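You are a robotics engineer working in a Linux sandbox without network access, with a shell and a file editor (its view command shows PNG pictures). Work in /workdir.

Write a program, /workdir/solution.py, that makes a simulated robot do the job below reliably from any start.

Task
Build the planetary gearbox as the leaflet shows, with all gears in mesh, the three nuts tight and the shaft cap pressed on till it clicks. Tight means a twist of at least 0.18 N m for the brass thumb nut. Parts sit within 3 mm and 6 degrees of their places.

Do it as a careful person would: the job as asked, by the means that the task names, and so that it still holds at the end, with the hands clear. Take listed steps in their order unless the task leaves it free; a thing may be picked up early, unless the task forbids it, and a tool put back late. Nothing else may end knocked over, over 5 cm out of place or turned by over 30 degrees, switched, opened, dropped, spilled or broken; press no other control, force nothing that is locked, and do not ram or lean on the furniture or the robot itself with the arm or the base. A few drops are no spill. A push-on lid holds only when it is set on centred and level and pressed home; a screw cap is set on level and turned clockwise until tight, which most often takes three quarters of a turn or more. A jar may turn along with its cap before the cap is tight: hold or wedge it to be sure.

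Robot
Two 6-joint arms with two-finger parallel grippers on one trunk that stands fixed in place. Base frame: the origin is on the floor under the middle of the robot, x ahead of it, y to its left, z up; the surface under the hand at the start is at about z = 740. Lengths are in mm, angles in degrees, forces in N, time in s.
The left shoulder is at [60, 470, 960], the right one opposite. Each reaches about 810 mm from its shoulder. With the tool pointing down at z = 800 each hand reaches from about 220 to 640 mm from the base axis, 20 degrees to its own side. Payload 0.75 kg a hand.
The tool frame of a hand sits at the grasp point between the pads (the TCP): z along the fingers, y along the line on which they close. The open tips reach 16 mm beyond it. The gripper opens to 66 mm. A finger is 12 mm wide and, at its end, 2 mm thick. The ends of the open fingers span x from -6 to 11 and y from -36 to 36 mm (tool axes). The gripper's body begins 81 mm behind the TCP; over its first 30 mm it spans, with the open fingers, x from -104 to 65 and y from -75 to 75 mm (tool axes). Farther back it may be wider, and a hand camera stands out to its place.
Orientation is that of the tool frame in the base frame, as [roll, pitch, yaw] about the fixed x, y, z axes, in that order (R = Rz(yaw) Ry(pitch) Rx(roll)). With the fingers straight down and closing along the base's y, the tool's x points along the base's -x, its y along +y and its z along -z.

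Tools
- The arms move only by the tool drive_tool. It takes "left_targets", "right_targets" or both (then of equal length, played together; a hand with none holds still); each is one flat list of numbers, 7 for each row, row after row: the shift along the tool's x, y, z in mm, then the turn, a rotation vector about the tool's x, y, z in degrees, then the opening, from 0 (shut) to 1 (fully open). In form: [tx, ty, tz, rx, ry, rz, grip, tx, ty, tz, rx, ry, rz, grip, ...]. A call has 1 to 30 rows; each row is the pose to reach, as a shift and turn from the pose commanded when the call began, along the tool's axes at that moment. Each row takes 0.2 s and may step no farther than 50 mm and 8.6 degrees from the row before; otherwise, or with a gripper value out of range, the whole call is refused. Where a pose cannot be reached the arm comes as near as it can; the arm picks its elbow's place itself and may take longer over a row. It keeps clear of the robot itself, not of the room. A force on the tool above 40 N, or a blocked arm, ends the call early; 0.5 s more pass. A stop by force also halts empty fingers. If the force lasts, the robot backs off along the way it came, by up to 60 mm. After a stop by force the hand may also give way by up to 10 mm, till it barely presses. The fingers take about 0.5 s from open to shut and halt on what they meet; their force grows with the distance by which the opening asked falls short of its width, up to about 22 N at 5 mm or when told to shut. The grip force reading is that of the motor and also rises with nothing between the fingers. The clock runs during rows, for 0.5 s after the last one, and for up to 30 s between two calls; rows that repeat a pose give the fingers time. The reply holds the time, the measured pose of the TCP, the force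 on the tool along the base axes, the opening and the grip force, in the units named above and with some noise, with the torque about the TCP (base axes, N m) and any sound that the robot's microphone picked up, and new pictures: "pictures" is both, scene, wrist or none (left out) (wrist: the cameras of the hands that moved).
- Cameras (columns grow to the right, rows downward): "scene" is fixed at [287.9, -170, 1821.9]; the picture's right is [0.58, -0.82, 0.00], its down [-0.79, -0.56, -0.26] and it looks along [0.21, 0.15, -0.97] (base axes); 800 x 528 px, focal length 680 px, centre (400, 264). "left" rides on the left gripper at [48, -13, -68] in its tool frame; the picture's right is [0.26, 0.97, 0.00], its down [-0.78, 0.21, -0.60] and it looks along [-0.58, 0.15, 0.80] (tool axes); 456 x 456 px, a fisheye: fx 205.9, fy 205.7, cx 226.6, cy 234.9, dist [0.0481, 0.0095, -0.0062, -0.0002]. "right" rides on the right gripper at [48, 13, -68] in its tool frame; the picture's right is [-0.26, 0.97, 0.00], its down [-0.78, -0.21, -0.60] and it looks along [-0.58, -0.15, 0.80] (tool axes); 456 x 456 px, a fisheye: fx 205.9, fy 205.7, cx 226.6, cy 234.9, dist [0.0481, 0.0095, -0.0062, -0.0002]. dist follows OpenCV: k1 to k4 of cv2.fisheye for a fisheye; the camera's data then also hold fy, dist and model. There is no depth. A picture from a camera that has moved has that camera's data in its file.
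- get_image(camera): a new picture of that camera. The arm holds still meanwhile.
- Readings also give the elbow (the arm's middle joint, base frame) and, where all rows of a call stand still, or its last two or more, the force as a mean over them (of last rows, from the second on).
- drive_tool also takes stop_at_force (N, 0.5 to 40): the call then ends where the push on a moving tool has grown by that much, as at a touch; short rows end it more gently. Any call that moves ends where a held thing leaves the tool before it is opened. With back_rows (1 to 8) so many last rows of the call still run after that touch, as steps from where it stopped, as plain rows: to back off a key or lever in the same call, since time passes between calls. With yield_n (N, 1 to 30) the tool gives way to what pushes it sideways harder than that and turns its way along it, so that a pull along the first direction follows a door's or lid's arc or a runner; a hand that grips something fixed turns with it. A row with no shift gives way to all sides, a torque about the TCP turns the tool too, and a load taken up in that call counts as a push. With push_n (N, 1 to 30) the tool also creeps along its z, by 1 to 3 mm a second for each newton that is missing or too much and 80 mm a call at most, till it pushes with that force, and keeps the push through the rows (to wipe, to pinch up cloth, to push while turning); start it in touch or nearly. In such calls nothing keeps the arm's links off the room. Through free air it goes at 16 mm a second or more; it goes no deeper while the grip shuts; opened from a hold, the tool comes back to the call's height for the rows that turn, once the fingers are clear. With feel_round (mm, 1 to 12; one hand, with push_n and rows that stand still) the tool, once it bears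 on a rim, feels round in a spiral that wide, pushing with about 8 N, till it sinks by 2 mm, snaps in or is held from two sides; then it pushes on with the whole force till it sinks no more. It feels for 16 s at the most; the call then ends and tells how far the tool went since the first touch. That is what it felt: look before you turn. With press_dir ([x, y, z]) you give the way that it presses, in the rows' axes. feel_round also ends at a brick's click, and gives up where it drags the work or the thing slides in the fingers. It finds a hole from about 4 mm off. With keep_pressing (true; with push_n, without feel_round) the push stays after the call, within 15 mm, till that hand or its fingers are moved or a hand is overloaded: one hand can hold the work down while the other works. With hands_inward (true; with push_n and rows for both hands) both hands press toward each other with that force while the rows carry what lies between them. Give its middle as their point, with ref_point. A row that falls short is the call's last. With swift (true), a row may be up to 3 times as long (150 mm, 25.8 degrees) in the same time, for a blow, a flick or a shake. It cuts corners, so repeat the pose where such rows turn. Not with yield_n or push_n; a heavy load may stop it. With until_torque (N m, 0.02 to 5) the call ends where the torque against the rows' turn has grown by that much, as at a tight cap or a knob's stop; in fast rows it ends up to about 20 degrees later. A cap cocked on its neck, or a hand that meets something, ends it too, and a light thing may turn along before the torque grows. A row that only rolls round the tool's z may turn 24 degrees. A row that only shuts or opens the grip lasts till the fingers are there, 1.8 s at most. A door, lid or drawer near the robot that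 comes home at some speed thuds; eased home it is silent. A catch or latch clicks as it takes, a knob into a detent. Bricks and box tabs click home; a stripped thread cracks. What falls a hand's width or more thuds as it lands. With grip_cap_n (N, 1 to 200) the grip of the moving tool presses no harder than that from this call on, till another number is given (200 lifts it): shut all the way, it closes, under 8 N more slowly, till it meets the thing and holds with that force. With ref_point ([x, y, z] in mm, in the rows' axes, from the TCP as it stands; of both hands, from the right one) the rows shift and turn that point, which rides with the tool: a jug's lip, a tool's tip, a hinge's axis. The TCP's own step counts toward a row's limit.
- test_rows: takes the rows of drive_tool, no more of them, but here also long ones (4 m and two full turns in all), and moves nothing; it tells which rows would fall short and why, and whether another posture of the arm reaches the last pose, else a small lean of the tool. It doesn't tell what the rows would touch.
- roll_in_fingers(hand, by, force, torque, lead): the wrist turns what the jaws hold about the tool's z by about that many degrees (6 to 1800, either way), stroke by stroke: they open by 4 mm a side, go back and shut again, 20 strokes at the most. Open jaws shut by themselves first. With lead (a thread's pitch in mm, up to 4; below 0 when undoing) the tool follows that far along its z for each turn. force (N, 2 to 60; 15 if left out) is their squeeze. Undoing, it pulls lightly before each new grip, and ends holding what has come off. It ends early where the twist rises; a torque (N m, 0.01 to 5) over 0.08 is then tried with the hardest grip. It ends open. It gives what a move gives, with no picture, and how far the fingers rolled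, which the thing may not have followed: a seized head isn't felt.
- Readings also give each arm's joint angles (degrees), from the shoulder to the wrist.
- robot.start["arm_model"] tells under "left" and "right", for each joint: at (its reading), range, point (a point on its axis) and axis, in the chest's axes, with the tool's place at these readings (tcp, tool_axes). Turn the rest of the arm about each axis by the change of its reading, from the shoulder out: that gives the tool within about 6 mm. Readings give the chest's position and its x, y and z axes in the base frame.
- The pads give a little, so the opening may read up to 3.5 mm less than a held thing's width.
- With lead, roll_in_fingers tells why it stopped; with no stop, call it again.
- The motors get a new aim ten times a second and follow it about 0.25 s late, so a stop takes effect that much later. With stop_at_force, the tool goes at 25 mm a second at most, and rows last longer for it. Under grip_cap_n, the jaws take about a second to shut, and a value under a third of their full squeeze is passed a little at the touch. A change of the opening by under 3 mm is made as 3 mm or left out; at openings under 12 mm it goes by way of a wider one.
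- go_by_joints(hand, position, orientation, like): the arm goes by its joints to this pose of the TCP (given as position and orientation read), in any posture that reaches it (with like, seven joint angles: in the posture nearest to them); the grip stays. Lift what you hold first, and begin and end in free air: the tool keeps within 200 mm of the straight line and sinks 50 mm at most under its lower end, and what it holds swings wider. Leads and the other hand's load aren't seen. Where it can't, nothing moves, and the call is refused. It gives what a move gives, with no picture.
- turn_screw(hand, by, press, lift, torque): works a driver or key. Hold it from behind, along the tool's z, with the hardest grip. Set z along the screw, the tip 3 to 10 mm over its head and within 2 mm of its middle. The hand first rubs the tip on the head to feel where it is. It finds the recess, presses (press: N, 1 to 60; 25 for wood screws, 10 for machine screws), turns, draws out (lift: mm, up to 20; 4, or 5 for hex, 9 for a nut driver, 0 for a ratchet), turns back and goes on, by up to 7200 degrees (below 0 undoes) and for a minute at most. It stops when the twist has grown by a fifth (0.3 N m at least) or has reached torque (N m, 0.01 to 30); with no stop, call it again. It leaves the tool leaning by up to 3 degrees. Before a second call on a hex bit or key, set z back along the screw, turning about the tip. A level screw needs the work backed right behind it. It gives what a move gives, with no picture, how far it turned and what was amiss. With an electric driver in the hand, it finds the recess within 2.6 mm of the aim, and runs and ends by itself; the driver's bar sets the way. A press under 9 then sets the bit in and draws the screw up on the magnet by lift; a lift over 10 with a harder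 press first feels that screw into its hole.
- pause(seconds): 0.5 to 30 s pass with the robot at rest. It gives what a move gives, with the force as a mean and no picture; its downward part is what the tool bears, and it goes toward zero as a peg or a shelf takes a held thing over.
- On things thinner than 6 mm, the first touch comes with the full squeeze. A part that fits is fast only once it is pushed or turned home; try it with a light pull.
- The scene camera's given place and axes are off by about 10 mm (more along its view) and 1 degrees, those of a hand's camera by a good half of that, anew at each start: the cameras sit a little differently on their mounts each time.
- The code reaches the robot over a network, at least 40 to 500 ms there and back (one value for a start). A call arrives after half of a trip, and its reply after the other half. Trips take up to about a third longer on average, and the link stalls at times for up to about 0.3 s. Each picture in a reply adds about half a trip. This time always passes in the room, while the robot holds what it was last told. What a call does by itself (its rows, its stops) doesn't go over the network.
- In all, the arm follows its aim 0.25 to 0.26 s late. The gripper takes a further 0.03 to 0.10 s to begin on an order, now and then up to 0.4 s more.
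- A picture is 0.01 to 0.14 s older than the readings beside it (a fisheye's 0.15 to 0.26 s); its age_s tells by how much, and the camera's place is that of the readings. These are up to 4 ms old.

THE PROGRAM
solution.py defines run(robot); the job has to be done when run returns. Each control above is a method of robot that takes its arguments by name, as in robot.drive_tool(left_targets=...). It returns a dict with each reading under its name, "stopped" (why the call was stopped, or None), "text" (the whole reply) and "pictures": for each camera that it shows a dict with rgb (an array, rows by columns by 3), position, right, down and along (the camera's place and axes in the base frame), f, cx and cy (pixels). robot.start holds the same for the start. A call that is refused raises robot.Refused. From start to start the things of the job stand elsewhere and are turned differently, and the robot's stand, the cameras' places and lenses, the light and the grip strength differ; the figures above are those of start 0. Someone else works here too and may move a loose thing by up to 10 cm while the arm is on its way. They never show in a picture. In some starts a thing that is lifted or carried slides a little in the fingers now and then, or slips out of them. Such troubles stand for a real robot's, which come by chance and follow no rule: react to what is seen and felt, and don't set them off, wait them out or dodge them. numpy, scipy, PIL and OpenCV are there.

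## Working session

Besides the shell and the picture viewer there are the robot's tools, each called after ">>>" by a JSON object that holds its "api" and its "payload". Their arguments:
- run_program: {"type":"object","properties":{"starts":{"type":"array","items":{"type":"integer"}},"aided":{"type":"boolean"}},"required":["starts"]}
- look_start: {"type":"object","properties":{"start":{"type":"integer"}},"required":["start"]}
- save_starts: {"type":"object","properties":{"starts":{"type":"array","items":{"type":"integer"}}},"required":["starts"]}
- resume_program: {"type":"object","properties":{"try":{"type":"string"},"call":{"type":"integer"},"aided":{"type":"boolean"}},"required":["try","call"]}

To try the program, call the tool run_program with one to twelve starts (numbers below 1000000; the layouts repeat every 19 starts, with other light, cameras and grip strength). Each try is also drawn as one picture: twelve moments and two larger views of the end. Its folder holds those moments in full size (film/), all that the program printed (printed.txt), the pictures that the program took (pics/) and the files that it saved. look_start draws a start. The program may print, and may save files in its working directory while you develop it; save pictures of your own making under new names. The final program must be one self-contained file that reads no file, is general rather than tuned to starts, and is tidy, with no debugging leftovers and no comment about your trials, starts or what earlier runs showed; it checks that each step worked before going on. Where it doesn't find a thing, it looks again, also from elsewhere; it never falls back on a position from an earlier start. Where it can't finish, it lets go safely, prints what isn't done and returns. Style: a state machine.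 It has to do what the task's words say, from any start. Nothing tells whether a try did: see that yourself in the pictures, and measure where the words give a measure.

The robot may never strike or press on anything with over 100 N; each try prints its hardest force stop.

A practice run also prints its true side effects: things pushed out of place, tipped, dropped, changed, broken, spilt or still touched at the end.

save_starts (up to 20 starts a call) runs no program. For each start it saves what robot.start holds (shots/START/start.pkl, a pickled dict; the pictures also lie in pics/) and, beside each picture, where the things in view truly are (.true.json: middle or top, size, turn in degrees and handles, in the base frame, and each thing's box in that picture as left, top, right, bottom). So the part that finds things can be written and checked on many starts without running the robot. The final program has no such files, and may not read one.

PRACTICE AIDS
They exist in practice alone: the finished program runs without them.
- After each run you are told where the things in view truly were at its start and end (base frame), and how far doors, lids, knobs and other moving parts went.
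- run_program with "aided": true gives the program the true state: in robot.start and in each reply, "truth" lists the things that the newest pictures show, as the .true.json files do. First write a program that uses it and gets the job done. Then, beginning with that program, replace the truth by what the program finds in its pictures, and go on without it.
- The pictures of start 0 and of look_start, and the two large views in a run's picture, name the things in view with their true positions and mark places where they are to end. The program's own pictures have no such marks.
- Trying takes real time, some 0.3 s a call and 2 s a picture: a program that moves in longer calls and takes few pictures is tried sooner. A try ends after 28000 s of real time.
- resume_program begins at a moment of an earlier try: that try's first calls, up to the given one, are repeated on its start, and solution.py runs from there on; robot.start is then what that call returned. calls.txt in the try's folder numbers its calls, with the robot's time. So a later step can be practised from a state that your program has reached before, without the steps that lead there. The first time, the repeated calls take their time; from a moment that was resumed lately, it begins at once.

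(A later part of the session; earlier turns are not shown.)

```bash
cd /workdir && cat src/a_geom.py src/b_vision.py
```

```text
import functools

import cv2
import numpy as np
from scipy import ndimage
from scipy.spatial import ConvexHull
from scipy.spatial.transform import Rotation

# --------------------------------------------------------------------------------------
# Poses (4 x 4 matrices, mm and degrees) and the kinematics of an arm
# --------------------------------------------------------------------------------------
UP = np.array([0.0, 0.0, 1.0])
UPPER_ARM = np.array([59.55, 0.0, 300.0])
FOREARM = 300.0
WRIST_TO_TCP = 199.75
JOINT_LOW = np.array([-170.0, -100.0, 16.0, -170.0, 7.0, -172.0])
JOINT_HIGH = np.array([170.0, 68.5, 170.0, 170.0, 122.0, 172.0])


def turn(vector):
    """The rotation matrix of a rotation vector."""
    return cv2.Rodrigues(np.radians(np.asarray(vector, float)))[0]


def turn_of(matrix):
    """The rotation vector of a rotation matrix."""
    return Rotation.from_matrix(matrix[:3, :3]).as_rotvec(degrees=True)


def about_z(angle):
    c, s = np.cos(np.radians(angle)), np.sin(np.radians(angle))
    return np.array([[c, -s, 0.0], [s, c, 0.0], [0.0, 0.0, 1.0]])


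def about_y(angle):
    c, s = np.cos(np.radians(angle)), np.sin(np.radians(angle))
    return np.array([[c, 0.0, s], [0.0, 1.0, 0.0], [-s, 0.0, c]])


def pose(place=(0, 0, 0), axes=None):
    result = np.eye(4)
    result[:3, 3] = place
    if axes is not None:
        result[:3, :3] = axes
    return result


def inverse(frame):
    return pose(-frame[:3, :3].T @ frame[:3, 3], frame[:3, :3].T)


def apply(frame, points):
    return np.asarray(points, float) @ frame[:3, :3].T + frame[:3, 3]


def nudged(frame, twist):
    """The frame turned about its origin by twist[:3] and shifted by twist[3:]."""
    return pose(frame[:3, 3] + twist[3:], turn(twist[:3]) @ frame[:3, :3])


def twist_between(first, second):
    return np.r_[turn_of(second[:3, :3] @ first[:3, :3].T), second[:3, 3] - first[:3, 3]]


def shifted(frame, shift):
    return pose(frame[:3, 3] + shift, frame[:3, :3])


def raised(frame, height):
    return shifted(frame, height * UP)


def spun(frame, angle):
    """The frame turned about its own z."""
    return frame @ pose(axes=about_z(angle))


def wrap(angle, period=360.0):
    return (angle + period / 2) % period - period / 2


def length(vector):
    return float(np.linalg.norm(vector))


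def unit(vector):
    return vector / (np.linalg.norm(vector, axis=-1, keepdims=True) + 1e-12)


def heading(vector):
    return float(np.degrees(np.arctan2(vector[1], vector[0])))


def toward(angle):
    """Level unit vectors with these headings."""
    angle = np.radians(angle)
    return np.stack([np.cos(angle), np.sin(angle), np.zeros_like(angle)], -1)


def levelled(frame):
    """The frame stood upright."""
    return pose(frame[:3, 3], turn(unit(np.cross(frame[:3, 2], UP)) * lean_of(frame)) @ frame[:3, :3])


def yaw_of(frame):
    return heading(levelled(frame)[:, 0])


def lean_of(frame):
    return float(np.degrees(np.arccos(np.clip(frame[2, 2], -1, 1))))


def tool_axes(azimuth, lean, camera_up=True):
    """Fingers leaning from straight down toward the azimuth, closing along a level line."""
    return about_z(azimuth) @ about_y(180 - lean) @ about_z(180 * camera_up)


def forward(joints):
    """The tool's pose, seen from the shoulder."""
    upper = about_z(joints[0]) @ about_y(joints[1])
    fore = upper @ about_y(joints[2])
    tool = fore @ about_z(joints[3]) @ about_y(joints[4]) @ about_z(joints[5])
    return pose(upper @ UPPER_ARM + FOREARM * fore[:, 2] + WRIST_TO_TCP * tool[:, 2], tool)


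def backward(tool):
    """The joints for tool poses seen from the shoulder; a straight elbow where it is too far."""
    x, y, z = np.moveaxis(tool[..., :3, 3] - WRIST_TO_TCP * tool[..., :3, 2], -1, 0)
    upper, crook = length(UPPER_ARM), np.arctan2(UPPER_ARM[0], UPPER_ARM[2])
    bend = np.arccos(np.clip((x * x + y * y + z * z - upper ** 2 - FOREARM ** 2) / (2 * upper * FOREARM), -1, 1))
    waist = np.arctan2(y, x)
    shoulder = np.arctan2(np.hypot(x, y), z) - np.arctan2(FOREARM * np.sin(bend), upper + FOREARM * np.cos(bend)) - crook
    pitch = (shoulder + bend + crook)[..., None]
    out = np.cos(waist)[..., None] * tool[..., 0, :3] + np.sin(waist)[..., None] * tool[..., 1, :3]
    aside = np.cos(waist)[..., None] * tool[..., 1, :3] - np.sin(waist)[..., None] * tool[..., 0, :3]
    across = np.cos(pitch) * out - np.sin(pitch) * tool[..., 2, :3]
    along = np.sin(pitch) * out + np.cos(pitch) * tool[..., 2, :3]
    return np.degrees(np.stack([waist, shoulder, bend + crook, np.arctan2(aside[..., 2], across[..., 2]),
                                np.arccos(np.clip(along[..., 2], -1, 1)), np.arctan2(along[..., 1], -along[..., 0])], -1))


def joint_room(joints):
    """How far the joints stay inside their ranges (below 0: outside)."""
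    return np.minimum(joints - JOINT_LOW, JOINT_HIGH - joints).min(-1)


def jacobian(joints, point=(0, 0, 0)):
    """Turn (degrees) and shift of a point of the tool per degree of each joint, seen from the shoulder."""
    upper = about_z(joints[0]) @ about_y(joints[1])
    fore = upper @ about_y(joints[2])
    tool = forward(joints)
    elbow = upper @ UPPER_ARM
    wrist = elbow + FOREARM * fore[:, 2]
    axes = np.array([UP, upper[:, 1], upper[:, 1], fore[:, 2], fore @ about_z(joints[3])[:, 1], tool[:3, 2]])
    arms = apply(tool, point) - np.array([0 * UP, 0 * UP, elbow, wrist, wrist, wrist])
    return np.vstack([axes.T, np.radians(np.cross(axes, arms)).T])


# --------------------------------------------------------------------------------------
# Pictures of a hand camera, and fitting the edges of a known shape to them
# --------------------------------------------------------------------------------------
FIELD_OF_VIEW = 62.0
FINGER_BODY = np.array([(-2, 0, 16), (8, 0, 16), (-2, 2, 16), (8, 2, 16), (18, 25, -36), (24, 31, -46),
                        (27, 31, -54), (29, 6, -50), (18, 5, -36), (-27, 6.7, -50), (-27, 28, -50),
                        (-34, 8, -72), (-34, 30, -72), (28, 8, -66), (28, 30, -66)], float)
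FINGER_FACES = ConvexHull(FINGER_BODY).equations
BAR = (10.0, -71.3)
HUES = {"light": (0.33, 0.34, 0.33), "teal": (-1.0, 0.5, 0.5), "yellow": (0.5, 0.5, -1.3), "red": (1.0, -1.0, 0.0),
        "blue": (-0.7, -0.3, 1.0), "green": (-0.7, 1.0, -0.3), "white": (0.0, 0.0, 1.0), "steel": (-0.9, 0.0, 1.4)}


class Lens:
    """A fisheye lens."""

    def __init__(self, picture):
        self.focal = np.array([picture["f"], picture["fy"]])
        self.centre = np.array([picture["cx"], picture["cy"]])
        self.dist = picture["dist"]
        rows, columns = np.indices(picture["rgb"].shape[:2])
        self.field = self.rays(np.dstack([columns, rows])).astype(np.float32)
        self.inside = self.field[..., 2] > np.cos(np.radians(FIELD_OF_VIEW))
        self.inside[:3] = self.inside[-3:] = self.inside[:, :3] = self.inside[:, -3:] = False

    def stretch(self, angle):
        square, k = angle * angle, self.dist
        return 1 + square * (k[0] + square * (k[1] + square * (k[2] + square * k[3])))

    def project(self, points):
        aside = np.hypot(points[..., 0], points[..., 1]) + 1e-9
        angle = np.minimum(np.arctan2(aside, points[..., 2]), 1.7)
        return (angle * self.stretch(angle) / aside)[..., None] * points[..., :2] * self.focal + self.centre

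    def rays(self, pixels):
        flat = (pixels - self.centre) / self.focal
        angle = bent = np.linalg.norm(flat, axis=-1, keepdims=True) + 1e-9
        for _ in range(6):
            angle = bent / self.stretch(angle)
        return np.concatenate([np.sin(angle) * flat / bent, np.cos(angle)], -1)


def sample(image, pixels, smooth=True):
    """The image's values at these pixels, which may have any shape."""
    flat = pixels.reshape(-1, 2).astype(np.float32)
    padded = np.resize(flat, (len(flat) // 1024 + 1, 1024, 2)) if len(flat) else np.zeros((1, 1, 2), np.float32)
    values = cv2.remap(image, padded, None, cv2.INTER_LINEAR if smooth else cv2.INTER_NEAREST)
    return values.reshape(-1, *image.shape[2:])[:len(flat)].reshape(pixels.shape[:-1] + image.shape[2:])


class Shot:
    """A picture with the joints and the opening at that moment, and where its camera was."""

    def __init__(self, rgb, lens, joints, gap):
        self.rgb, self.lens, self.joints, self.gap = rgb.astype(np.float32), lens, joints, gap
        self.camera = self.mount = self.free = None
        self.planes = {}

    def locate(self, camera, mount):
        """Set the camera's pose in the room and on the tool, and mask the fingers."""
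        self.camera, self.mount = camera, mount
        rays = self.lens.field @ np.float32(mount[:3, :3].T)
        hidden = np.uint8(~self.lens.inside | (rays[..., 2] * (mount[0, 3] - BAR[0]) < -rays[..., 0] * (BAR[1] - mount[2, 3])))
        for side in (-1, 1):
            body = apply(inverse(mount), (FINGER_BODY + (0, self.gap / 2, 0)) * (1, side, 1))
            along = np.linspace(0, 1, 12)[:, None, None, None]
            pixels = self.lens.project((body[:, None] * along + body[None] * (1 - along)).reshape(-1, 3))
            cv2.fillConvexPoly(hidden, cv2.convexHull(np.int32(np.round(pixels))), 1)
        self.free = ndimage.distance_transform_edt(hidden == 0).astype(np.float32)

    @property
    def tool(self):
        return self.camera @ inverse(self.mount)

    @property
    def eye(self):
        return self.camera[:3, 3]

    def plane(self, hue):
        if hue not in self.planes:
            self.planes[hue] = self.rgb @ np.float32(HUES[hue])
        return self.planes[hue]

    def pixels(self, points):
        return self.lens.project((points - self.eye) @ self.camera[:3, :3])

    def sees(self, points, margin=2.0):
        return sample(self.free, self.pixels(np.asarray(points, float))) > margin

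    def sees_between_fingers(self, points):
        """Which points of a held part no finger stands in front of."""
        ends = np.vstack([self.mount[:3, 3], apply(inverse(self.tool), points)])
        seen = sample(np.uint8(self.lens.inside), self.pixels(points), False) > 0
        for side in (-1, 1):
            outside = (ends * (1, side, 1) - (0, self.gap / 2 + 0.3, 0)) @ FINGER_FACES[:, :3].T + FINGER_FACES[:, 3]
            fall = outside[1:] - outside[0]
            crossing = outside[1:] / np.where(abs(fall) < 1e-9, 1e-9, fall)
            seen &= np.where(fall > 0, crossing, 0).max(1).clip(0) >= np.where(fall < 0, crossing, 1).min(1)
        return seen

    def on_level(self, pixels, height):
        """Where the rays through these pixels meet a level plane."""
        rays = self.lens.rays(np.asarray(pixels, float)) @ self.camera[:3, :3].T
        return self.eye + rays * (height - self.eye[2]) / np.minimum(rays[..., 2:], -0.02)


def level_grid(middle, reach, step):
    """Points of a level square; rows run along y, columns along x."""
    line = np.arange(-reach, reach + step / 2, step)
    return np.dstack([*np.meshgrid(line, line), np.zeros((len(line), len(line)))]) + middle


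def hidden_by(drums, eye, points):
    """Which points the upright drums (x, y, low, high, radius) hide from the eye."""
    if not len(drums):
        return np.zeros(len(points), bool)
    drums, way = np.asarray(drums, float), (eye - points)[:, None]
    rise = np.where(abs(way[..., 2]) < 1e-6, 1e-6, way[..., 2])
    ends = [(drums[:, k] + inset - points[:, 2:]) / rise for k, inset in ((2, 0.3), (3, -0.3))]
    first, last = np.maximum(np.minimum(*ends), 0), np.minimum(np.maximum(*ends), 1)
    offset = points[:, None, :2] - drums[:, :2]
    nearest = np.clip(-(offset * way[..., :2]).sum(-1) / ((way[..., :2] ** 2).sum(-1) + 1e-9), first, last)
    apart = np.linalg.norm(offset + nearest[..., None] * way[..., :2], axis=-1)
    return ((first < last) & (apart < drums[:, 4] - 0.3)).any(1)


class Shape:
    """The edges of a thing in its own frame.

    An edge point holds: place (3), direction (3), outward (3), the drop to the lower rim that
    makes the outline on the near side, the step (1: brighter inside, -1: darker, 0: either)
    and the hue in which it shows.
    """

    def __init__(self):
        self.points = np.zeros((0, 12))
        self.walls, self.solids, self.bulk = [], [], []

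    def add(self, places, directions, outward, step, hue="light", drop=0.0):
        tail = np.tile([drop, step, list(HUES).index(hue)], (len(places), 1))
        self.points = np.vstack([self.points, np.hstack([places, np.broadcast_to(directions, places.shape),
                                                         np.broadcast_to(outward, places.shape), tail])])
        return self

    def rim(self, middle, radius, step, hue="light", drop=0.0, arc=(0, 360), spacing=1.2):
        count = int(np.clip(np.radians(arc[1] - arc[0]) * radius / spacing, 6, 160))
        angles = arc[0] + (arc[1] - arc[0]) * (np.arange(count) + 0.5) / count
        return self.add(middle + radius * toward(angles), toward(angles + 90), toward(angles), step, hue, drop)

    def line(self, start, end, outward, step, hue="light", drop=0.0, spacing=1.5):
        start, end = np.array(start, float), np.array(end, float)
        along = np.linspace(0, 1, max(2, int(length(end - start) / spacing)))[:, None]
        return self.add(start + along * (end - start), unit(end - start), np.array(outward, float), step, hue, drop)

    def wall(self, middle, radius, drop, step, hue="light"):
        """The two straight outlines of an upright drum whose top is at the middle."""
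        self.walls.append((np.array(middle, float), radius, drop, step, hue))
        return self

    def solid(self, middle, radius, drop):
        self.solids.append((middle[0], middle[1], middle[2] - drop, middle[2], radius))
        return self

    def bulge(self, middles, radius):
        """Drums with their tops at these middles, which the gripper has to keep clear of."""
        self.bulk += [(*middle, radius) for middle in np.atleast_2d(middles)]
        return self

    def seen_from(self, eye):
        """The edge points that show from this place."""
        view = Shape()
        view.points = self.points.copy()
        near = ((eye - self.points[:, :3]) * self.points[:, 6:9]).sum(1) > 0
        view.points[:, 2] -= near * self.points[:, 9]
        for middle, radius, drop, step, hue in self.walls:
            apart = length((eye - middle)[:2])
            if apart > 3 * radius:
                for side in (-1, 1):
                    outward = toward(heading(eye - middle) + side * np.degrees(np.arccos(radius / apart)))
                    top = middle + radius * outward
                    view.line(top - UP, top - (drop - 1) * UP, outward, step, hue)
        return view.points[~hidden_by(self.solids, eye, view.points[:, :3])]


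def edge_profiles(shot, edges, frame, reach):
    """Pixels and normals of the edges, and the steepness of the picture across each of them.

    The frame leads from the edges' own axes to those of the camera.
    """
    places = apply(frame, edges[:, :3])
    pixels = shot.lens.project(places)
    along = unit(shot.lens.project(places + 0.1 * edges[:, 3:6] @ frame[:3, :3].T) - pixels)
    normals = along[:, ::-1] * (1, -1)
    outward = shot.lens.project(places + 0.1 * edges[:, 6:9] @ frame[:3, :3].T) - pixels
    normals = normals * np.where((outward * normals).sum(1) < 0, -1, 1)[:, None]
    across = np.arange(-reach - 3, reach + 3.1, 0.5)
    spots = (pixels[:, None, None] + across[:, None, None] * normals[:, None, None]
             + np.array([-0.7, 0.7])[:, None] * along[:, None, None])
    values = np.zeros(spots.shape[:2], np.float32)
    for index in np.unique(edges[:, 11]):
        chosen = edges[:, 11] == index
        values[chosen] = sample(shot.plane(list(HUES)[int(index)]), spots[chosen]).mean(-1)
    slope = -2 * ndimage.gaussian_filter1d(values, 1.6, axis=1, order=1)[:, 5:-5]
    return pixels, normals, np.where(edges[:, 10:11] == 0, abs(slope), slope * edges[:, 10:11])


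def match_edges(shot, edges, frame, reach):
    """For each edge point: the pixel where it truly shows, the normal there, and a weight."""
    pixels, normals, slope = edge_profiles(shot, edges, frame, reach)
    across = (np.arange(slope.shape[1]) - (slope.shape[1] - 1) / 2) / 2
    before, here, after = slope[:, :-2], slope[:, 1:-1], slope[:, 2:]
    merit = np.where((here >= before) & (here > after), here, 0) * np.exp(-(across[1:-1] / reach) ** 2)
    best = np.arange(len(edges)), merit.argmax(1)
    bend = np.minimum(before[best] - 2 * here[best] + after[best], -1e-6)
    shift = across[1:-1][best[1]] + np.clip((before[best] - after[best]) / (4 * bend), -0.3, 0.3)
    weights = np.where(merit[best] > 0, np.clip((here[best] - 1.0) / 8.0, 0, 1), 0)
    return pixels + shift[:, None] * normals, normals, weights


def edge_equations(shot, edges, frame, reach):
    """Rows that tie a twist of the edges' frame (in its own axes) to how far each edge is off."""
    found, normals, weights = match_edges(shot, edges, frame, reach)
    places = apply(frame, edges[:, :3])
    pixels = shot.lens.project(places)
    slopes = np.stack([((shot.lens.project(places + 0.05 * frame[:3, k]) - pixels) * normals).sum(1) / 0.05
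                       for k in range(3)], 1)
    return np.hstack([np.radians(np.cross(edges[:, :3], slopes)), slopes]), ((found - pixels) * normals).sum(1), weights


class Fit:
    """A fitted pose, what the edges tell of its twist, and the share of the edges that matched."""

    def __init__(self, frame, information, share, count):
        self.frame, self.information, self.share, self.count = frame, information, share, count


def own_twist(first, second):
    """The twist from one frame to another in the axes of the first."""
    return twist_between(np.eye(4), inverse(first) @ second)


def fit_edges(views, frame, spread, reaches, expected=None):
    """Move the frame till its edges lie on those of the pictures.

    views(frame) lists (shot, camera pose, edges); spread says how far each part of the
    twist may be from the expected frame; reaches says how many pixels to search, round by round.
    """
    expected = frame if expected is None else expected
    prior = np.diag(1.0 / np.square(spread))
    fit = Fit(frame, np.zeros((6, 6)), 0.0, 0)
    for reach in reaches:
        parts = [edge_equations(shot, edges, inverse(camera) @ fit.frame, reach)
                 for shot, camera, edges in views(fit.frame) if len(edges)]
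        if not parts:
            return Fit(fit.frame, np.zeros((6, 6)), 0.0, 0)
        rows, misses, weights = (np.concatenate(column) for column in zip(*parts))
        twist, pull = np.zeros(6), prior @ own_twist(fit.frame, expected)
        for width in (reach, reach / 2, max(reach / 4, 0.5), max(reach / 5, 0.4)):
            trusted = weights / (1 + ((misses - rows @ twist) / width) ** 2) ** 2
            information = (rows * trusted[:, None]).T @ rows
            twist = np.linalg.solve(information + prior, rows.T @ (trusted * misses) + pull)
        matched = (weights > 0.1) & (abs(misses - rows @ twist) < 0.8)
        fit = Fit(fit.frame @ nudged(np.eye(4), twist), information, float(matched.mean()), int(matched.sum()))
    return fit


def edges_in_view(shot, shape, frame, others=()):
    """The edges of a placed shape that neither the fingers nor the other drums hide."""
    edges = shape.seen_from(apply(inverse(frame), shot.eye))
    places = apply(frame, edges[:, :3])
    seen = shot.sees(places, 3.5)
    near = np.linalg.norm(places - shot.tool[:3, 3], axis=1) < 26
    if near.any():
        seen[near] = shot.sees_between_fingers(places[near])
    return edges[seen & ~hidden_by(others, shot.eye, places)]


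def fit_shape(shots, shape, frame, spread, reaches=(4, 2.5, 1.5, 1.5), others=(), expected=None):
    return fit_edges(lambda now: [(shot, shot.camera, edges_in_view(shot, shape, now, others)) for shot in shots],
                     frame, spread, reaches, expected)


def edge_strength(shot, shape, frame, others=()):
    """How well the picture bears out the shape's edges at this very pose."""
    edges = edges_in_view(shot, shape, frame, others)
    if len(edges) < 8:
        return 0.0
    return float(np.clip(edge_profiles(shot, edges, inverse(shot.camera) @ frame, 1)[2].max(1), -8, 12).mean())


def finger_edges(gap, eye):
    """The edges of both fingers in the tool frame that stand out against the room."""
    shape = Shape()
    for side in (-1, 1):
        def at(x, y, z):
            return x, side * (y + gap / 2), z
        if side * eye[1] < gap / 2 - 6:
            shape.line(at(-3.0, 0.15, 13.4), at(-25.1, 6.33, -46.7), (-1, 0, 0), -1, spacing=2.7)
        shape.line(at(0.2, -0.12, 16), at(5.8, -0.12, 16), (0, 0, 1), -1, spacing=0.9)
        shape.line(at(8.18, 3.16, 13.4), at(16.8, 22.67, -30.8), (0.5, side, 0), -1, spacing=2.0)
    return shape.points


def fit_mount(shots, given):
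    """Where the camera truly sits on the tool, from the fingers in pictures with several openings."""
    steps = np.arange(-24, 25, 2.0)
    shifts = np.stack(np.meshgrid(steps, steps, steps), -1).reshape(-1, 3)
    score = np.zeros(len(shifts))
    for shot in shots:
        edges = finger_edges(shot.gap, given[:3, 3])[::3]
        normals = edge_profiles(shot, edges, inverse(given), 1)[1]
        pixels = shot.lens.project((edges[:, :3] - given[:3, 3] - shifts[:, None]) @ given[:3, :3])
        soft = np.log(cv2.GaussianBlur(shot.plane("light"), (0, 0), 2) + 10)
        score += (sample(soft, pixels + 4 * normals) - sample(soft, pixels - 4 * normals)).mean(1)
    mount = shifted(given, shifts[score.argmax()])

    def views(tool):
        result = []
        for shot in shots:
            edges = finger_edges(shot.gap, (inverse(tool) @ mount)[:3, 3])
            pixels = shot.lens.project(apply(inverse(mount) @ tool, edges[:, :3]))
            result.append((shot, mount, edges[sample(np.uint8(shot.lens.inside), pixels, False) > 0]))
        return result
    fit = fit_edges(views, np.eye(4), (0.7, 0.7, 0.7, 10, 10, 10), (6, 4, 3, 2, 2))
    fit.frame = inverse(fit.frame) @ mount
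    return fit
```

```bash
cd /workdir && cat src/c_parts.py src/d_arm.py
```

```text
# --------------------------------------------------------------------------------------
# The kit. The base's frame lies in the middle of the top of its disc, x toward a socket.
# --------------------------------------------------------------------------------------
ORIGIN = np.zeros(3)
DISC_LEVEL = 756.5
BOARD, TABLE = -8.5, -16.5
DISC_RADIUS = 87.1
SOCKET_TOP, POST_TOP, STUD_TOP, LEDGE_TOP, POCKET_TOP = 12.9, 33.2, 53.1, 11.0, 9.3
SOCKETS = 36.0 * toward(np.array([0.0, 120.0, 240.0]))
POSTS = 75.1 * toward(np.array([60.0, 180.0, 300.0]))


def base_shape(outline=True, sockets=(0, 1, 2), pocket=True, ledges=True, posts=True):
    shape = Shape().bulge(ORIGIN, DISC_RADIUS).bulge(SOCKETS + 15 * UP, 8).bulge(POCKET_TOP * UP, 15)
    shape.bulge(POSTS + POST_TOP * UP, 8).bulge(POSTS + STUD_TOP * UP, 3).bulge(0.83 * POSTS + 15 * UP, 10)
    if outline:
        shape.rim(np.zeros(3), DISC_RADIUS, -1, drop=-BOARD)
    for index, socket in enumerate(SOCKETS + SOCKET_TOP * UP):
        shape.solid(socket, 7.5, SOCKET_TOP)
        if index in sockets:
            shape.rim(socket, 4.1, -1).rim(socket, 7.8, 1, spacing=2.5)
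    if pocket:
        shape.rim(POCKET_TOP * UP, 14.6, 1, spacing=3).rim(POCKET_TOP * UP, 11.8, -1, spacing=3)
    for post in POSTS:
        shape.solid(post + POST_TOP * UP, 7.8, POST_TOP).solid(post + STUD_TOP * UP, 3.0, STUD_TOP)
        if posts:
            shape.wall(post + POST_TOP * UP, 7.8, POST_TOP - LEDGE_TOP, -1)
            shape.rim(post + POST_TOP * UP, 7.8, 0, spacing=2).rim(post + STUD_TOP * UP, 2.3, 1, "white")
        if ledges:
            out, aside = unit(post), np.cross(UP, unit(post))
            front = 55.5 * out + LEDGE_TOP * UP
            shape.line(front - 6 * aside, front + 6 * aside, -out, 1)
    return shape


def find_disc(shot, level):
    """The middle of the dark disc as a picture of a roughly known camera shows it, or None."""
    grid = level_grid(shot.on_level(shot.lens.centre, level), 400, 4.0)
    pixels = shot.pixels(grid)
    valid = np.float32((sample(shot.free, pixels) > 3) & (np.linalg.norm(grid - shot.eye, axis=-1) < 600))
    shade = np.log(sample(cv2.GaussianBlur(shot.plane("light"), (0, 0), 1.0), pixels) + 15) * valid
    offsets = level_grid(np.zeros(3), 128, 4.0)
    apart = np.linalg.norm(offsets, axis=-1)
    sector = (np.arctan2(offsets[..., 1], offsets[..., 0]) % (2 * np.pi) * 8 / (2 * np.pi)).astype(int)

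    def mean(area):
        kernel = np.float32(area) / area.sum()
        seen = cv2.filter2D(valid, -1, kernel, borderType=cv2.BORDER_CONSTANT)
        total = cv2.filter2D(shade, -1, kernel, borderType=cv2.BORDER_CONSTANT)
        return np.where(seen > 0.4, total / np.maximum(seen, 0.1), np.nan)
    best = 0.25, None, None
    for scale in (0.88, 1.0, 1.14):
        radius = scale * DISC_RADIUS
        steps = np.array([mean((sector == k) & (apart > radius + 3) & (apart < radius + 22))
                          - mean((sector == k) & (apart < radius - 3) & (apart > radius - 30)) for k in range(8)])
        score = np.sort(np.where(np.isnan(steps), 0.1, steps), axis=0)[:5].mean(0)
        if score.max() > best[0]:
            best = score.max(), grid[np.unravel_index(score.argmax(), score.shape)], scale
    return None if best[1] is None else shot.eye + (best[1] - shot.eye) / best[2]


def find_base(shot, level):
    """The base's pose in a picture of a roughly known camera, or None."""
    middle = find_disc(shot, level)
    if middle is None:
        return None
    disc = fit_shape([shot], base_shape(True, (), False, False, False), pose(middle), (4, 4, 0.01, 30, 30, 30),
                     (10, 8, 5, 3, 2)).frame
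    details = base_shape(outline=False)
    angles = np.arange(-60, 60, 2.0)
    best = angles[np.argmax([edge_strength(shot, details, spun(disc, angle)) for angle in angles])]
    fit = fit_shape([shot], base_shape(), spun(disc, best), (4, 4, 4, 30, 30, 30), (3, 2.5, 2, 1.5, 1.5))
    return fit if fit.share > 0.45 and fit.count > 100 else None


def add_teeth(shape, count, flank, hue, inward=False):
    """The flanks (radius, half thickness) of the teeth on a top face; one tooth points along x."""
    flank = np.array(flank, float)
    for angle in np.arange(count) * 360.0 / count:
        out, aside = toward(angle), toward(angle + 90)
        for side in (-1, 1):
            corners = flank[:, :1] * out + side * flank[:, 1:] * aside
            shape.add((corners[1:] + corners[:-1]) / 2, unit(np.diff(corners, axis=0)), side * aside, 1, hue)
        if not inward:
            gap = toward(angle + 180 / count)
            shape.add(np.array([GEAR_ROOT * gap]), np.cross(UP, gap), gap, 1, hue)
    return shape


GEAR_ROOT = 15.6
GEAR_FLANK = ((16.4, 1.65), (17.6, 1.5), (18.6, 1.15), (19.6, 0.65))
RING_FLANK = ((52.6, 0.7), (54.0, 1.25), (55.4, 1.9))
CRANK_ARM = 40.0


def dowel_shape():
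    return Shape().rim(ORIGIN, 3.1, 1, "steel", spacing=0.6).solid(ORIGIN, 4.0, 30).bulge(ORIGIN, 4.0)


def bearing_shape():
    seal = -0.9 * UP
    shape = Shape().rim(seal, 9.5, 1, "blue").rim(seal, 6.0, -1, "blue")
    return shape.rim(seal, 9.5, -1).rim(seal, 6.0, 1).solid(seal, 11.0, 6).bulge(ORIGIN, 11.0)


def planet_shape():
    shape = add_teeth(Shape(), 18, GEAR_FLANK, "teal").rim(ORIGIN, 4.2, -1, "teal")
    return shape.solid(ORIGIN, 17.0, 14).bulge(ORIGIN, 20.0)


def sun_shape():
    shape = add_teeth(Shape(), 18, GEAR_FLANK, "yellow").solid(ORIGIN, 17.0, 14).solid(31 * UP, 7.0, 31)
    shape.rim(39 * UP, 3.1, 1, "steel", spacing=0.8).solid(39 * UP, 4.0, 8)
    return shape.bulge(ORIGIN, 20.0).bulge(31 * UP, 7.0).bulge(39 * UP, 4.0)


def ring_shape():
    shape = add_teeth(Shape(), 54, RING_FLANK, "red", True).rim(ORIGIN, 64.0, 1, "red", drop=14)
    for middle in 58.2 * toward(np.arange(0.0, 360.0, 7.5)):
        shape.solid(middle, 5.6, 14).bulge(middle, 6.0)
    return shape


def cover_shape():
    shape = Shape().rim(ORIGIN, 7.6, -1, "white")
    for angle in (0.0, 120.0, 240.0):
        out, aside = toward(angle), toward(angle + 90)
        shape.rim(ORIGIN, 17.0, 1, "white", arc=(angle + 34, angle + 86))
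        shape.rim(75 * out, 11.0, 1, "white", arc=(angle - 125, angle + 125)).rim(75 * out, 4.3, -1, "white")
        for along, radius in ((0, 17.0), (22, 8.0), (31, 8.0), (40, 8.0), (49, 8.0), (58, 8.0), (75, 11.0)):
            shape.solid(along * out, radius, 10).bulge(along * out, radius)
        for side in (-1, 1):
            shape.line(18 * out + side * 8 * aside, 63 * out + side * 8 * aside, side * aside, 1, "white", spacing=2.5)
    return shape


def nut_shape():
    shape = Shape().rim(ORIGIN, 13.0, 1, "yellow", drop=8.7).rim(ORIGIN, 3.35, -1, spacing=0.8)
    return shape.solid(ORIGIN, 13.0, 9).bulge(ORIGIN, 13.0)


def crank_shape():
    shape = Shape().rim(ORIGIN, 13.0, 1, "green", drop=8, arc=(35, 325)).bulge(ORIGIN, 13.0)
    for angle in np.arange(30.0, 360.0, 60.0):
        out, aside = toward(angle), toward(angle + 90)
        shape.line(6.1 * out - 2.4 * aside, 6.1 * out + 2.4 * aside, out, -1, "green", spacing=1.1)
    for side in (-1, 1):
        shape.line((15, 7 * side, 0), (31, 7 * side, 0), (0, side, 0), 1, "green", drop=8)
    handle = np.array([CRANK_ARM, 0.0, 26.0])
    shape.rim(handle, 6.9, -1, drop=25).wall(handle, 6.9, 20, -1).solid(handle, 6.9, 26)
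    return shape.bulge(handle, 7.0).bulge([(18, 0, 0), (28, 0, 0)], 7.0)


def cap_shape():
    shape = Shape().rim(ORIGIN, 9.2, 1, "red", drop=14, spacing=1.0).wall(ORIGIN, 9.2, 14, 1, "red")
    return shape.solid(ORIGIN, 9.2, 15).bulge(ORIGIN, 9.5)


class Hold:
    """Where on a part the corner of the fingers goes, which way they point, and the width between them."""

    def __init__(self, point, azimuth, width, cost=0.0):
        self.point, self.azimuth, self.width, self.cost = np.array(point, float), azimuth, width, cost

    def tool(self, lean):
        """The tool's pose in the frame of the part."""
        axes = tool_axes(self.azimuth, lean)
        return pose(self.point + toward(self.azimuth) - axes @ CORNER, axes)


class Kind:
    """A sort of part: how far it reaches below its frame, and after what turn it looks the same (0: any)."""

    def __init__(self, name, shape, depth, period, holds):
        self.name, self.shape, self.depth, self.period, self.holds = name, shape, depth, period, holds
        bulk = np.array(shape.bulk)
        self.radius = float((np.hypot(bulk[:, 0], bulk[:, 1]) + bulk[:, 3]).max())


def all_round(point, width, cost=lambda azimuth: 0.0):
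    return [Hold(point, azimuth, width, cost(azimuth)) for azimuth in np.arange(0.0, 360.0, 5.0)]


CORNER = np.array([-2.0, 0.0, 16.0])
BASE_SHAPE = base_shape()
DOWEL = Kind("dowel", dowel_shape(), 30, 0, all_round(-14 * UP, 8))
BEARING = Kind("bearing", bearing_shape(), 7, 0, all_round(-3.5 * UP, 22))
SUN = Kind("sun gear", sun_shape(), 22, 20, all_round(5 * UP, 14))
PLANET = Kind("planet gear", planet_shape(), 14, 20, all_round(-9 * UP, 39.5, lambda azimuth: abs(wrap(azimuth, 20)) / 8))
RING = Kind("ring gear", ring_shape(), 14, 360 / 54, [Hold(58.2 * toward(angle) - 7 * UP, angle + side, 12)
                                                      for angle in np.arange(0.5, 54) * 360 / 54 for side in (-90, 90)])
COVER = Kind("cover", cover_shape(), 10, 120, [Hold(32 * toward(angle) - 6 * UP, angle + side, 16)
                                               for angle in (0.0, 120.0, 240.0) for side in (0, 180)])
NUT = Kind("nut", nut_shape(), 14, 0, all_round(-6.5 * UP, 26))
CRANK = Kind("crank", crank_shape(), 8.5, 360, [hold for hold in all_round(-5.5 * UP, 26) if abs(wrap(hold.azimuth, 180)) < 42]
             + all_round((CRANK_ARM, 0, 12), 14, lambda azimuth: 3.0))
CAP = Kind("cap", cap_shape(), 15, 0, all_round(-8 * UP, 19))


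class Part:
    def __init__(self, kind, frame):
        self.kind, self.frame, self.seat = kind, frame, None

    @property
    def place(self):
        return self.frame[:3, 3]


def placed_bulk(shape, frame):
    """The drums (x, y, top, radius) that a placed shape fills."""
    bulk = np.array(shape.bulk)
    middles = apply(frame, bulk[:, :3])
    return np.c_[middles[:, :2], middles[:, 2] + bulk[:, 3] * np.sin(np.radians(lean_of(frame))), bulk[:, 3]]


def placed_solids(shape, frame):
    """The drums (x, y, low, high, radius) with which a placed shape hides what lies behind it."""
    return [(*apply(frame, (x, y, high))[:2], frame[2, 3] + low, frame[2, 3] + high, radius)
            for x, y, low, high, radius in shape.solids]


# --------------------------------------------------------------------------------------
# One arm: its true geometry, its moves and its camera
# --------------------------------------------------------------------------------------
FULL_GAP = 66.0
PLAY = np.array([0.27, 0.75, 0.60, 0.13, 0.12, 0.26])
STILL = np.array([0.015, 0.03, 0.03, 0.08, 0.05, 0.15])




def gripper_points(gap):
    """Points on the fingers, then on the underside of the gripper's body, in the tool frame."""
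    sections = np.array([(-2, 8, 0, 2, 16), (-22, 18, 5, 25, -36), (-27, 28, 6, 31, -50), (-34, 28, 8, 30, -72)], float)
    depths = np.r_[16:-36:-3.5, -36:-73:-6]
    points = []
    for low, high, inner, outer, z in zip(*(np.interp(-depths, -sections[:, 4], column) for column in sections.T)):
        for x, y in ((low, inner), (low, (inner + outer) / 2), (low, outer), ((low + high) / 2, outer), (high, inner), (high, outer)):
            points += [(x, y + gap / 2, z), (x, -y - gap / 2, z)]
    body = [(x, y, z) for x, z in ((-104, -96), (-92, -90), (-78, -84), (-60, -81), (-45, -81), (-96, -112), (-86, -128))
            for y in (-22, -11, 0, 11, 22)]
    body += [(x, y, -81) for x in (-30, 10) for y in range(-75, 76, 10)] + [(65, y, -81) for y in (-30, -15, 0, 15, 30)]
    return np.array(points, float), np.array(body, float)


def clearance(points, drums):
    """How near the points come to drums (x, y, top, radius) that stand on the table."""
    aside = np.hypot(points[:, :1] - drums[:, 0], points[:, 1:2] - drums[:, 1]) - drums[:, 3]
    above = points[:, 2:] - drums[:, 2]
    return float(np.where((aside > 0) & (above > 0), np.hypot(aside, above), np.maximum(aside, above)).min())


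def camera_pose(picture):
    axes = np.array([picture["right"], picture["down"], picture["along"]]).T
    return pose(picture["position"], Rotation.from_matrix(axes).as_matrix())


class Hand:
    """Poses are true ones in the frame of the work; joints are as they are read.

    A joint lags behind its aim by its play. slack is the reading less the aim.
    """

    def __init__(self, robot, side):
        self.robot, self.side = robot, side
        self.sign = 1 if side == "left" else -1
        self.given_shoulder = pose((60.0, 470.0 * self.sign, 960.0))
        self.shoulder, self.offsets = self.given_shoulder, np.zeros(6)
        self.slack, self.opening = np.zeros(6), FULL_GAP
        self.reply = self.joints = None
        self.read(robot.start)
        picture = robot.start["pictures"][side]
        self.lens = Lens(picture)
        self.given_mount = self.mount = inverse(self.tool) @ camera_pose(picture)
        self.fingers, self.sightings = None, []

    def read(self, reply):
        self.reply = reply
        axes = Rotation.from_euler("xyz", reply[self.side + "_orientation"], degrees=True).as_matrix()
        self.joints = backward(inverse(self.given_shoulder) @ pose(reply[self.side + "_position"], axes))

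    @property
    def tool(self):
        return self.tool_at(self.joints)

    @property
    def gap(self):
        return self.reply[self.side + "_finger_gap"]

    @property
    def force(self):
        return self.shoulder[:3, :3] @ self.reply[self.side + "_force"]

    def tool_at(self, joints):
        return self.shoulder @ forward(joints + self.offsets)

    def joints_for(self, tool):
        joints = backward(inverse(self.shoulder) @ tool) - self.offsets
        joints[..., 5] = wrap(joints[..., 5])
        return joints

    def strain(self, tools):
        """How ill these poses of the tool suit the arm; infinite where it cannot take them."""
        joints = self.joints_for(tools)
        room = joint_room(joints)
        strain = (np.maximum(45 - joints[..., 2], 0) / 14) ** 2 + (np.maximum(28 - joints[..., 4], 0) / 8) ** 2
        strain += (np.maximum(9 - room, 0) / 4) ** 2 + (np.maximum(abs(joints[..., 3]) - 50, 0) / 30) ** 2
        strain += (np.maximum(125 - abs(joints[..., 5]), 0) / 60) ** 2
        return np.where(room > 1.5, strain, np.inf)

    def reaches(self, tool, room=0.0):
        return joint_room(self.joints_for(tool)) > room

    def bearing_to(self, place):
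        """The heading from the shoulder to a place."""
        return heading(np.asarray(place)[:2] - self.shoulder[:2, 3])

    # ----- pictures and calibration

    def shot(self, reply=None):
        picture = (reply or self.robot.get_image(camera=self.side))["pictures"][self.side]
        joints = backward(inverse(self.given_shoulder) @ camera_pose(picture) @ inverse(self.given_mount))
        return self.locate(Shot(picture["rgb"], self.lens, joints, self.gap))

    def locate(self, shot):
        shot.locate(self.tool_at(shot.joints) @ self.mount, self.mount)
        return shot

    def learn(self, shot, fit):
        """Refit shoulder, joint offsets and camera mount to all sightings of the base so far."""
        spread = np.linalg.inv(fit.information + 1e-4 * np.eye(6)) + np.diag(np.square([0.1] * 3 + [0.4] * 3))
        self.sightings.append((shot.joints, inverse(shot.camera) @ fit.frame, np.linalg.cholesky(np.linalg.inv(spread)).T))
        finger_weight = np.linalg.cholesky(self.fingers.information + np.diag([2.0] * 3 + [0.01] * 3)).T

        def model(change):
            return (nudged(self.shoulder, change[:6]), self.offsets + np.r_[0, change[6:11]],
                    nudged(self.mount, change[11:]))

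        def misses(change):
            shoulder, offsets, mount = model(change)
            seen = [weight @ own_twist(shoulder @ forward(joints + offsets) @ mount @ base, np.eye(4))
                    for joints, base, weight in self.sightings]
            return np.concatenate([miss / np.sqrt(1 + length(miss) / 6) for miss in seen]
                                  + [shoulder[2, :2] / 0.005, [(shoulder[2, 3] + DISC_LEVEL - 960) / 12], offsets / 2.5,
                                     finger_weight @ twist_between(np.eye(4), self.fingers.frame @ inverse(mount))])
        for _ in range(3):
            now = misses(np.zeros(17))
            slopes = np.array([(misses(0.01 * step) - now) / 0.01 for step in np.eye(17)]).T
            self.shoulder, self.offsets, self.mount = model(-np.linalg.solve(slopes.T @ slopes + 1e-4 * np.eye(17),
                                                                             slopes.T @ now))
        self.locate(shot)

    # ----- moves

    def send(self, aims, hold=1, **options):
        """Drive through these aims of the joints; the slack is kept track of."""
        start = inverse(forward(self.joints - self.slack))
        aims = list(aims) + [aims[-1]] * hold
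        for first in range(0, len(aims), 30):
            rows = []
            for aim in aims[first:first + 30]:
                step = start @ forward(aim)
                rows += [*step[:3, 3], *turn_of(step), self.opening / FULL_GAP]
            extra = options if first + 30 >= len(aims) else {k: v for k, v in options.items() if k != "pictures"}
            self.read(self.robot.drive_tool(**{self.side + "_targets": [float(value) for value in rows]}, **extra))
            start = inverse(forward(aim))
            self.slack = np.zeros(6) if self.reply["stopped"] else wrap(self.joints - aim)
            if self.reply["stopped"]:
                break
        return self.reply

    def aims_through(self, goals, pace, gain=1.0):
        """Aims that take the joints through the goals, with their play taken up beforehand."""
        aims, here, lead = [], self.joints, -self.slack
        for goal in goals:
            way = goal - here
            lead = np.where(abs(way) > STILL, lead + gain * (np.sign(way) * PLAY - lead), lead)
            count = 1
            while True:
                part = [here + lead + way * k / count for k in range(1, count + 1)]
                frames = [forward(aim) for aim in [aims[-1] if aims else self.joints - self.slack] + part]
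                steps = np.array([twist_between(a, b) for a, b in zip(frames, frames[1:])])
                excess = max(np.linalg.norm(steps[:, :3], axis=1).max() / 8.2, np.linalg.norm(steps[:, 3:], axis=1).max() / 48,
                             length(forward(goal)[:3, 3] - forward(here)[:3, 3]) / count / pace)
                if excess <= 1:
                    break
                count = max(count + 1, int(count * excess))
            aims, here = aims + part, goal
        return aims, lead

    def move(self, *tools, pace=25.0, look=False, gain=1.0, **options):
        """Go through these poses of the tool in free air. With look, return a picture from the last one."""
        path = [self.joints] + [np.clip(self.joints_for(tool), JOINT_LOW, JOINT_HIGH) for tool in tools]
        aims, lead = self.aims_through(path[1:], pace, gain)
        self.send(aims, **(dict(hold=2, pictures="wrist") if look else {}), **options)
        moved = self.joints - path[0]
        nearby = np.where(abs(moved) > 0.6 * PLAY, -np.sign(moved) * PLAY, self.slack)
        if not self.reply["stopped"]:
            self.slack = np.clip(np.where(abs(np.diff(path, axis=0)).sum(0) > 1.5, -lead, nearby), -PLAY, PLAY)
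        return self.shot(self.reply) if look else None

    def travel(self, goal, height, look=False):
        """Rise till all of the gripper is above this height, cross over and come down to the goal."""
        points = np.vstack(gripper_points(self.opening))
        for extra in range(0, 300, 15):
            ends = [raised(tool, max(0.0, height + extra - apply(tool, points)[:, 2].min())) for tool in (self.tool, goal)]
            path = np.linspace(*np.clip(self.joints_for(np.array(ends)), JOINT_LOW, JOINT_HIGH), 16)
            if min(apply(self.tool_at(joints), points)[:, 2].min() for joints in path) > height - 6:
                break
        rises = [raised(tool, rise) for tool, end, order in ((self.tool, ends[0], 1), (goal, ends[1], -1))
                 for rise in np.linspace(0, end[2, 3] - tool[2, 3], 3)[::order]]
        return self.move(*rises[1:], pace=40, look=look)

    def steered(self, aim, point, shift, roll=0.0):
        """An aim that shifts a point of the tool: down by the arm, sideways by the wrist, which has little play."""
        axes = self.tool[:3, :3]
        sway = np.radians(np.cross(axes.T, axes @ (point + (0, 0, WRIST_TO_TCP))))
        tilt = np.linalg.solve(sway[:2, :2].T, shift[:2] - roll * sway[2, :2])
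        spin = np.r_[tilt, roll]
        aim = forward(aim) @ pose(-WRIST_TO_TCP * UP) @ pose(axes=turn(spin)) @ pose(WRIST_TO_TCP * UP)
        return backward(raised(aim, shift[2] - spin @ sway[:, 2]))

    def glide(self, shift, point, roll=0.0):
        """One small step of a point of the tool."""
        self.send([self.steered(self.joints - self.slack, point, shift, roll)], hold=0)

    def jiggle(self, shift, point, radius, roll):
        """Such a step, with a small circle round its end and a roll to and fro."""
        aim = self.joints - self.slack
        first = np.random.uniform(0, 360)
        self.send([self.steered(aim, point, shift + radius * toward(first + angle), roll * np.sin(np.radians(angle)))
                   for angle in np.arange(60.0, 361.0, 60.0)] + [self.steered(aim, point, shift)], hold=0)

    def grip(self, opening, look=False, **options):
        self.opening = float(np.clip(opening, 0, FULL_GAP))
        self.send([self.joints - self.slack], **(dict(hold=2, pictures="wrist") if look else dict(hold=0)), **options)
        return self.shot(self.reply) if look else None

    def view_pose(self, place, height, swing=20.0, lean=35.0):
        """A pose above the place with the camera looking down on it, or as near as the arm gets."""
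        place = np.array([place[0], place[1], height], float)
        inward = -toward(self.bearing_to(place))
        for _ in range(60):
            tool = pose(place, tool_axes(self.bearing_to(place) - self.sign * swing, lean))
            joints = self.joints_for(tool)
            if joints[1] < 62 and joints[2] > 26:
                break
            place = place + 10 * inward
        return tool
```

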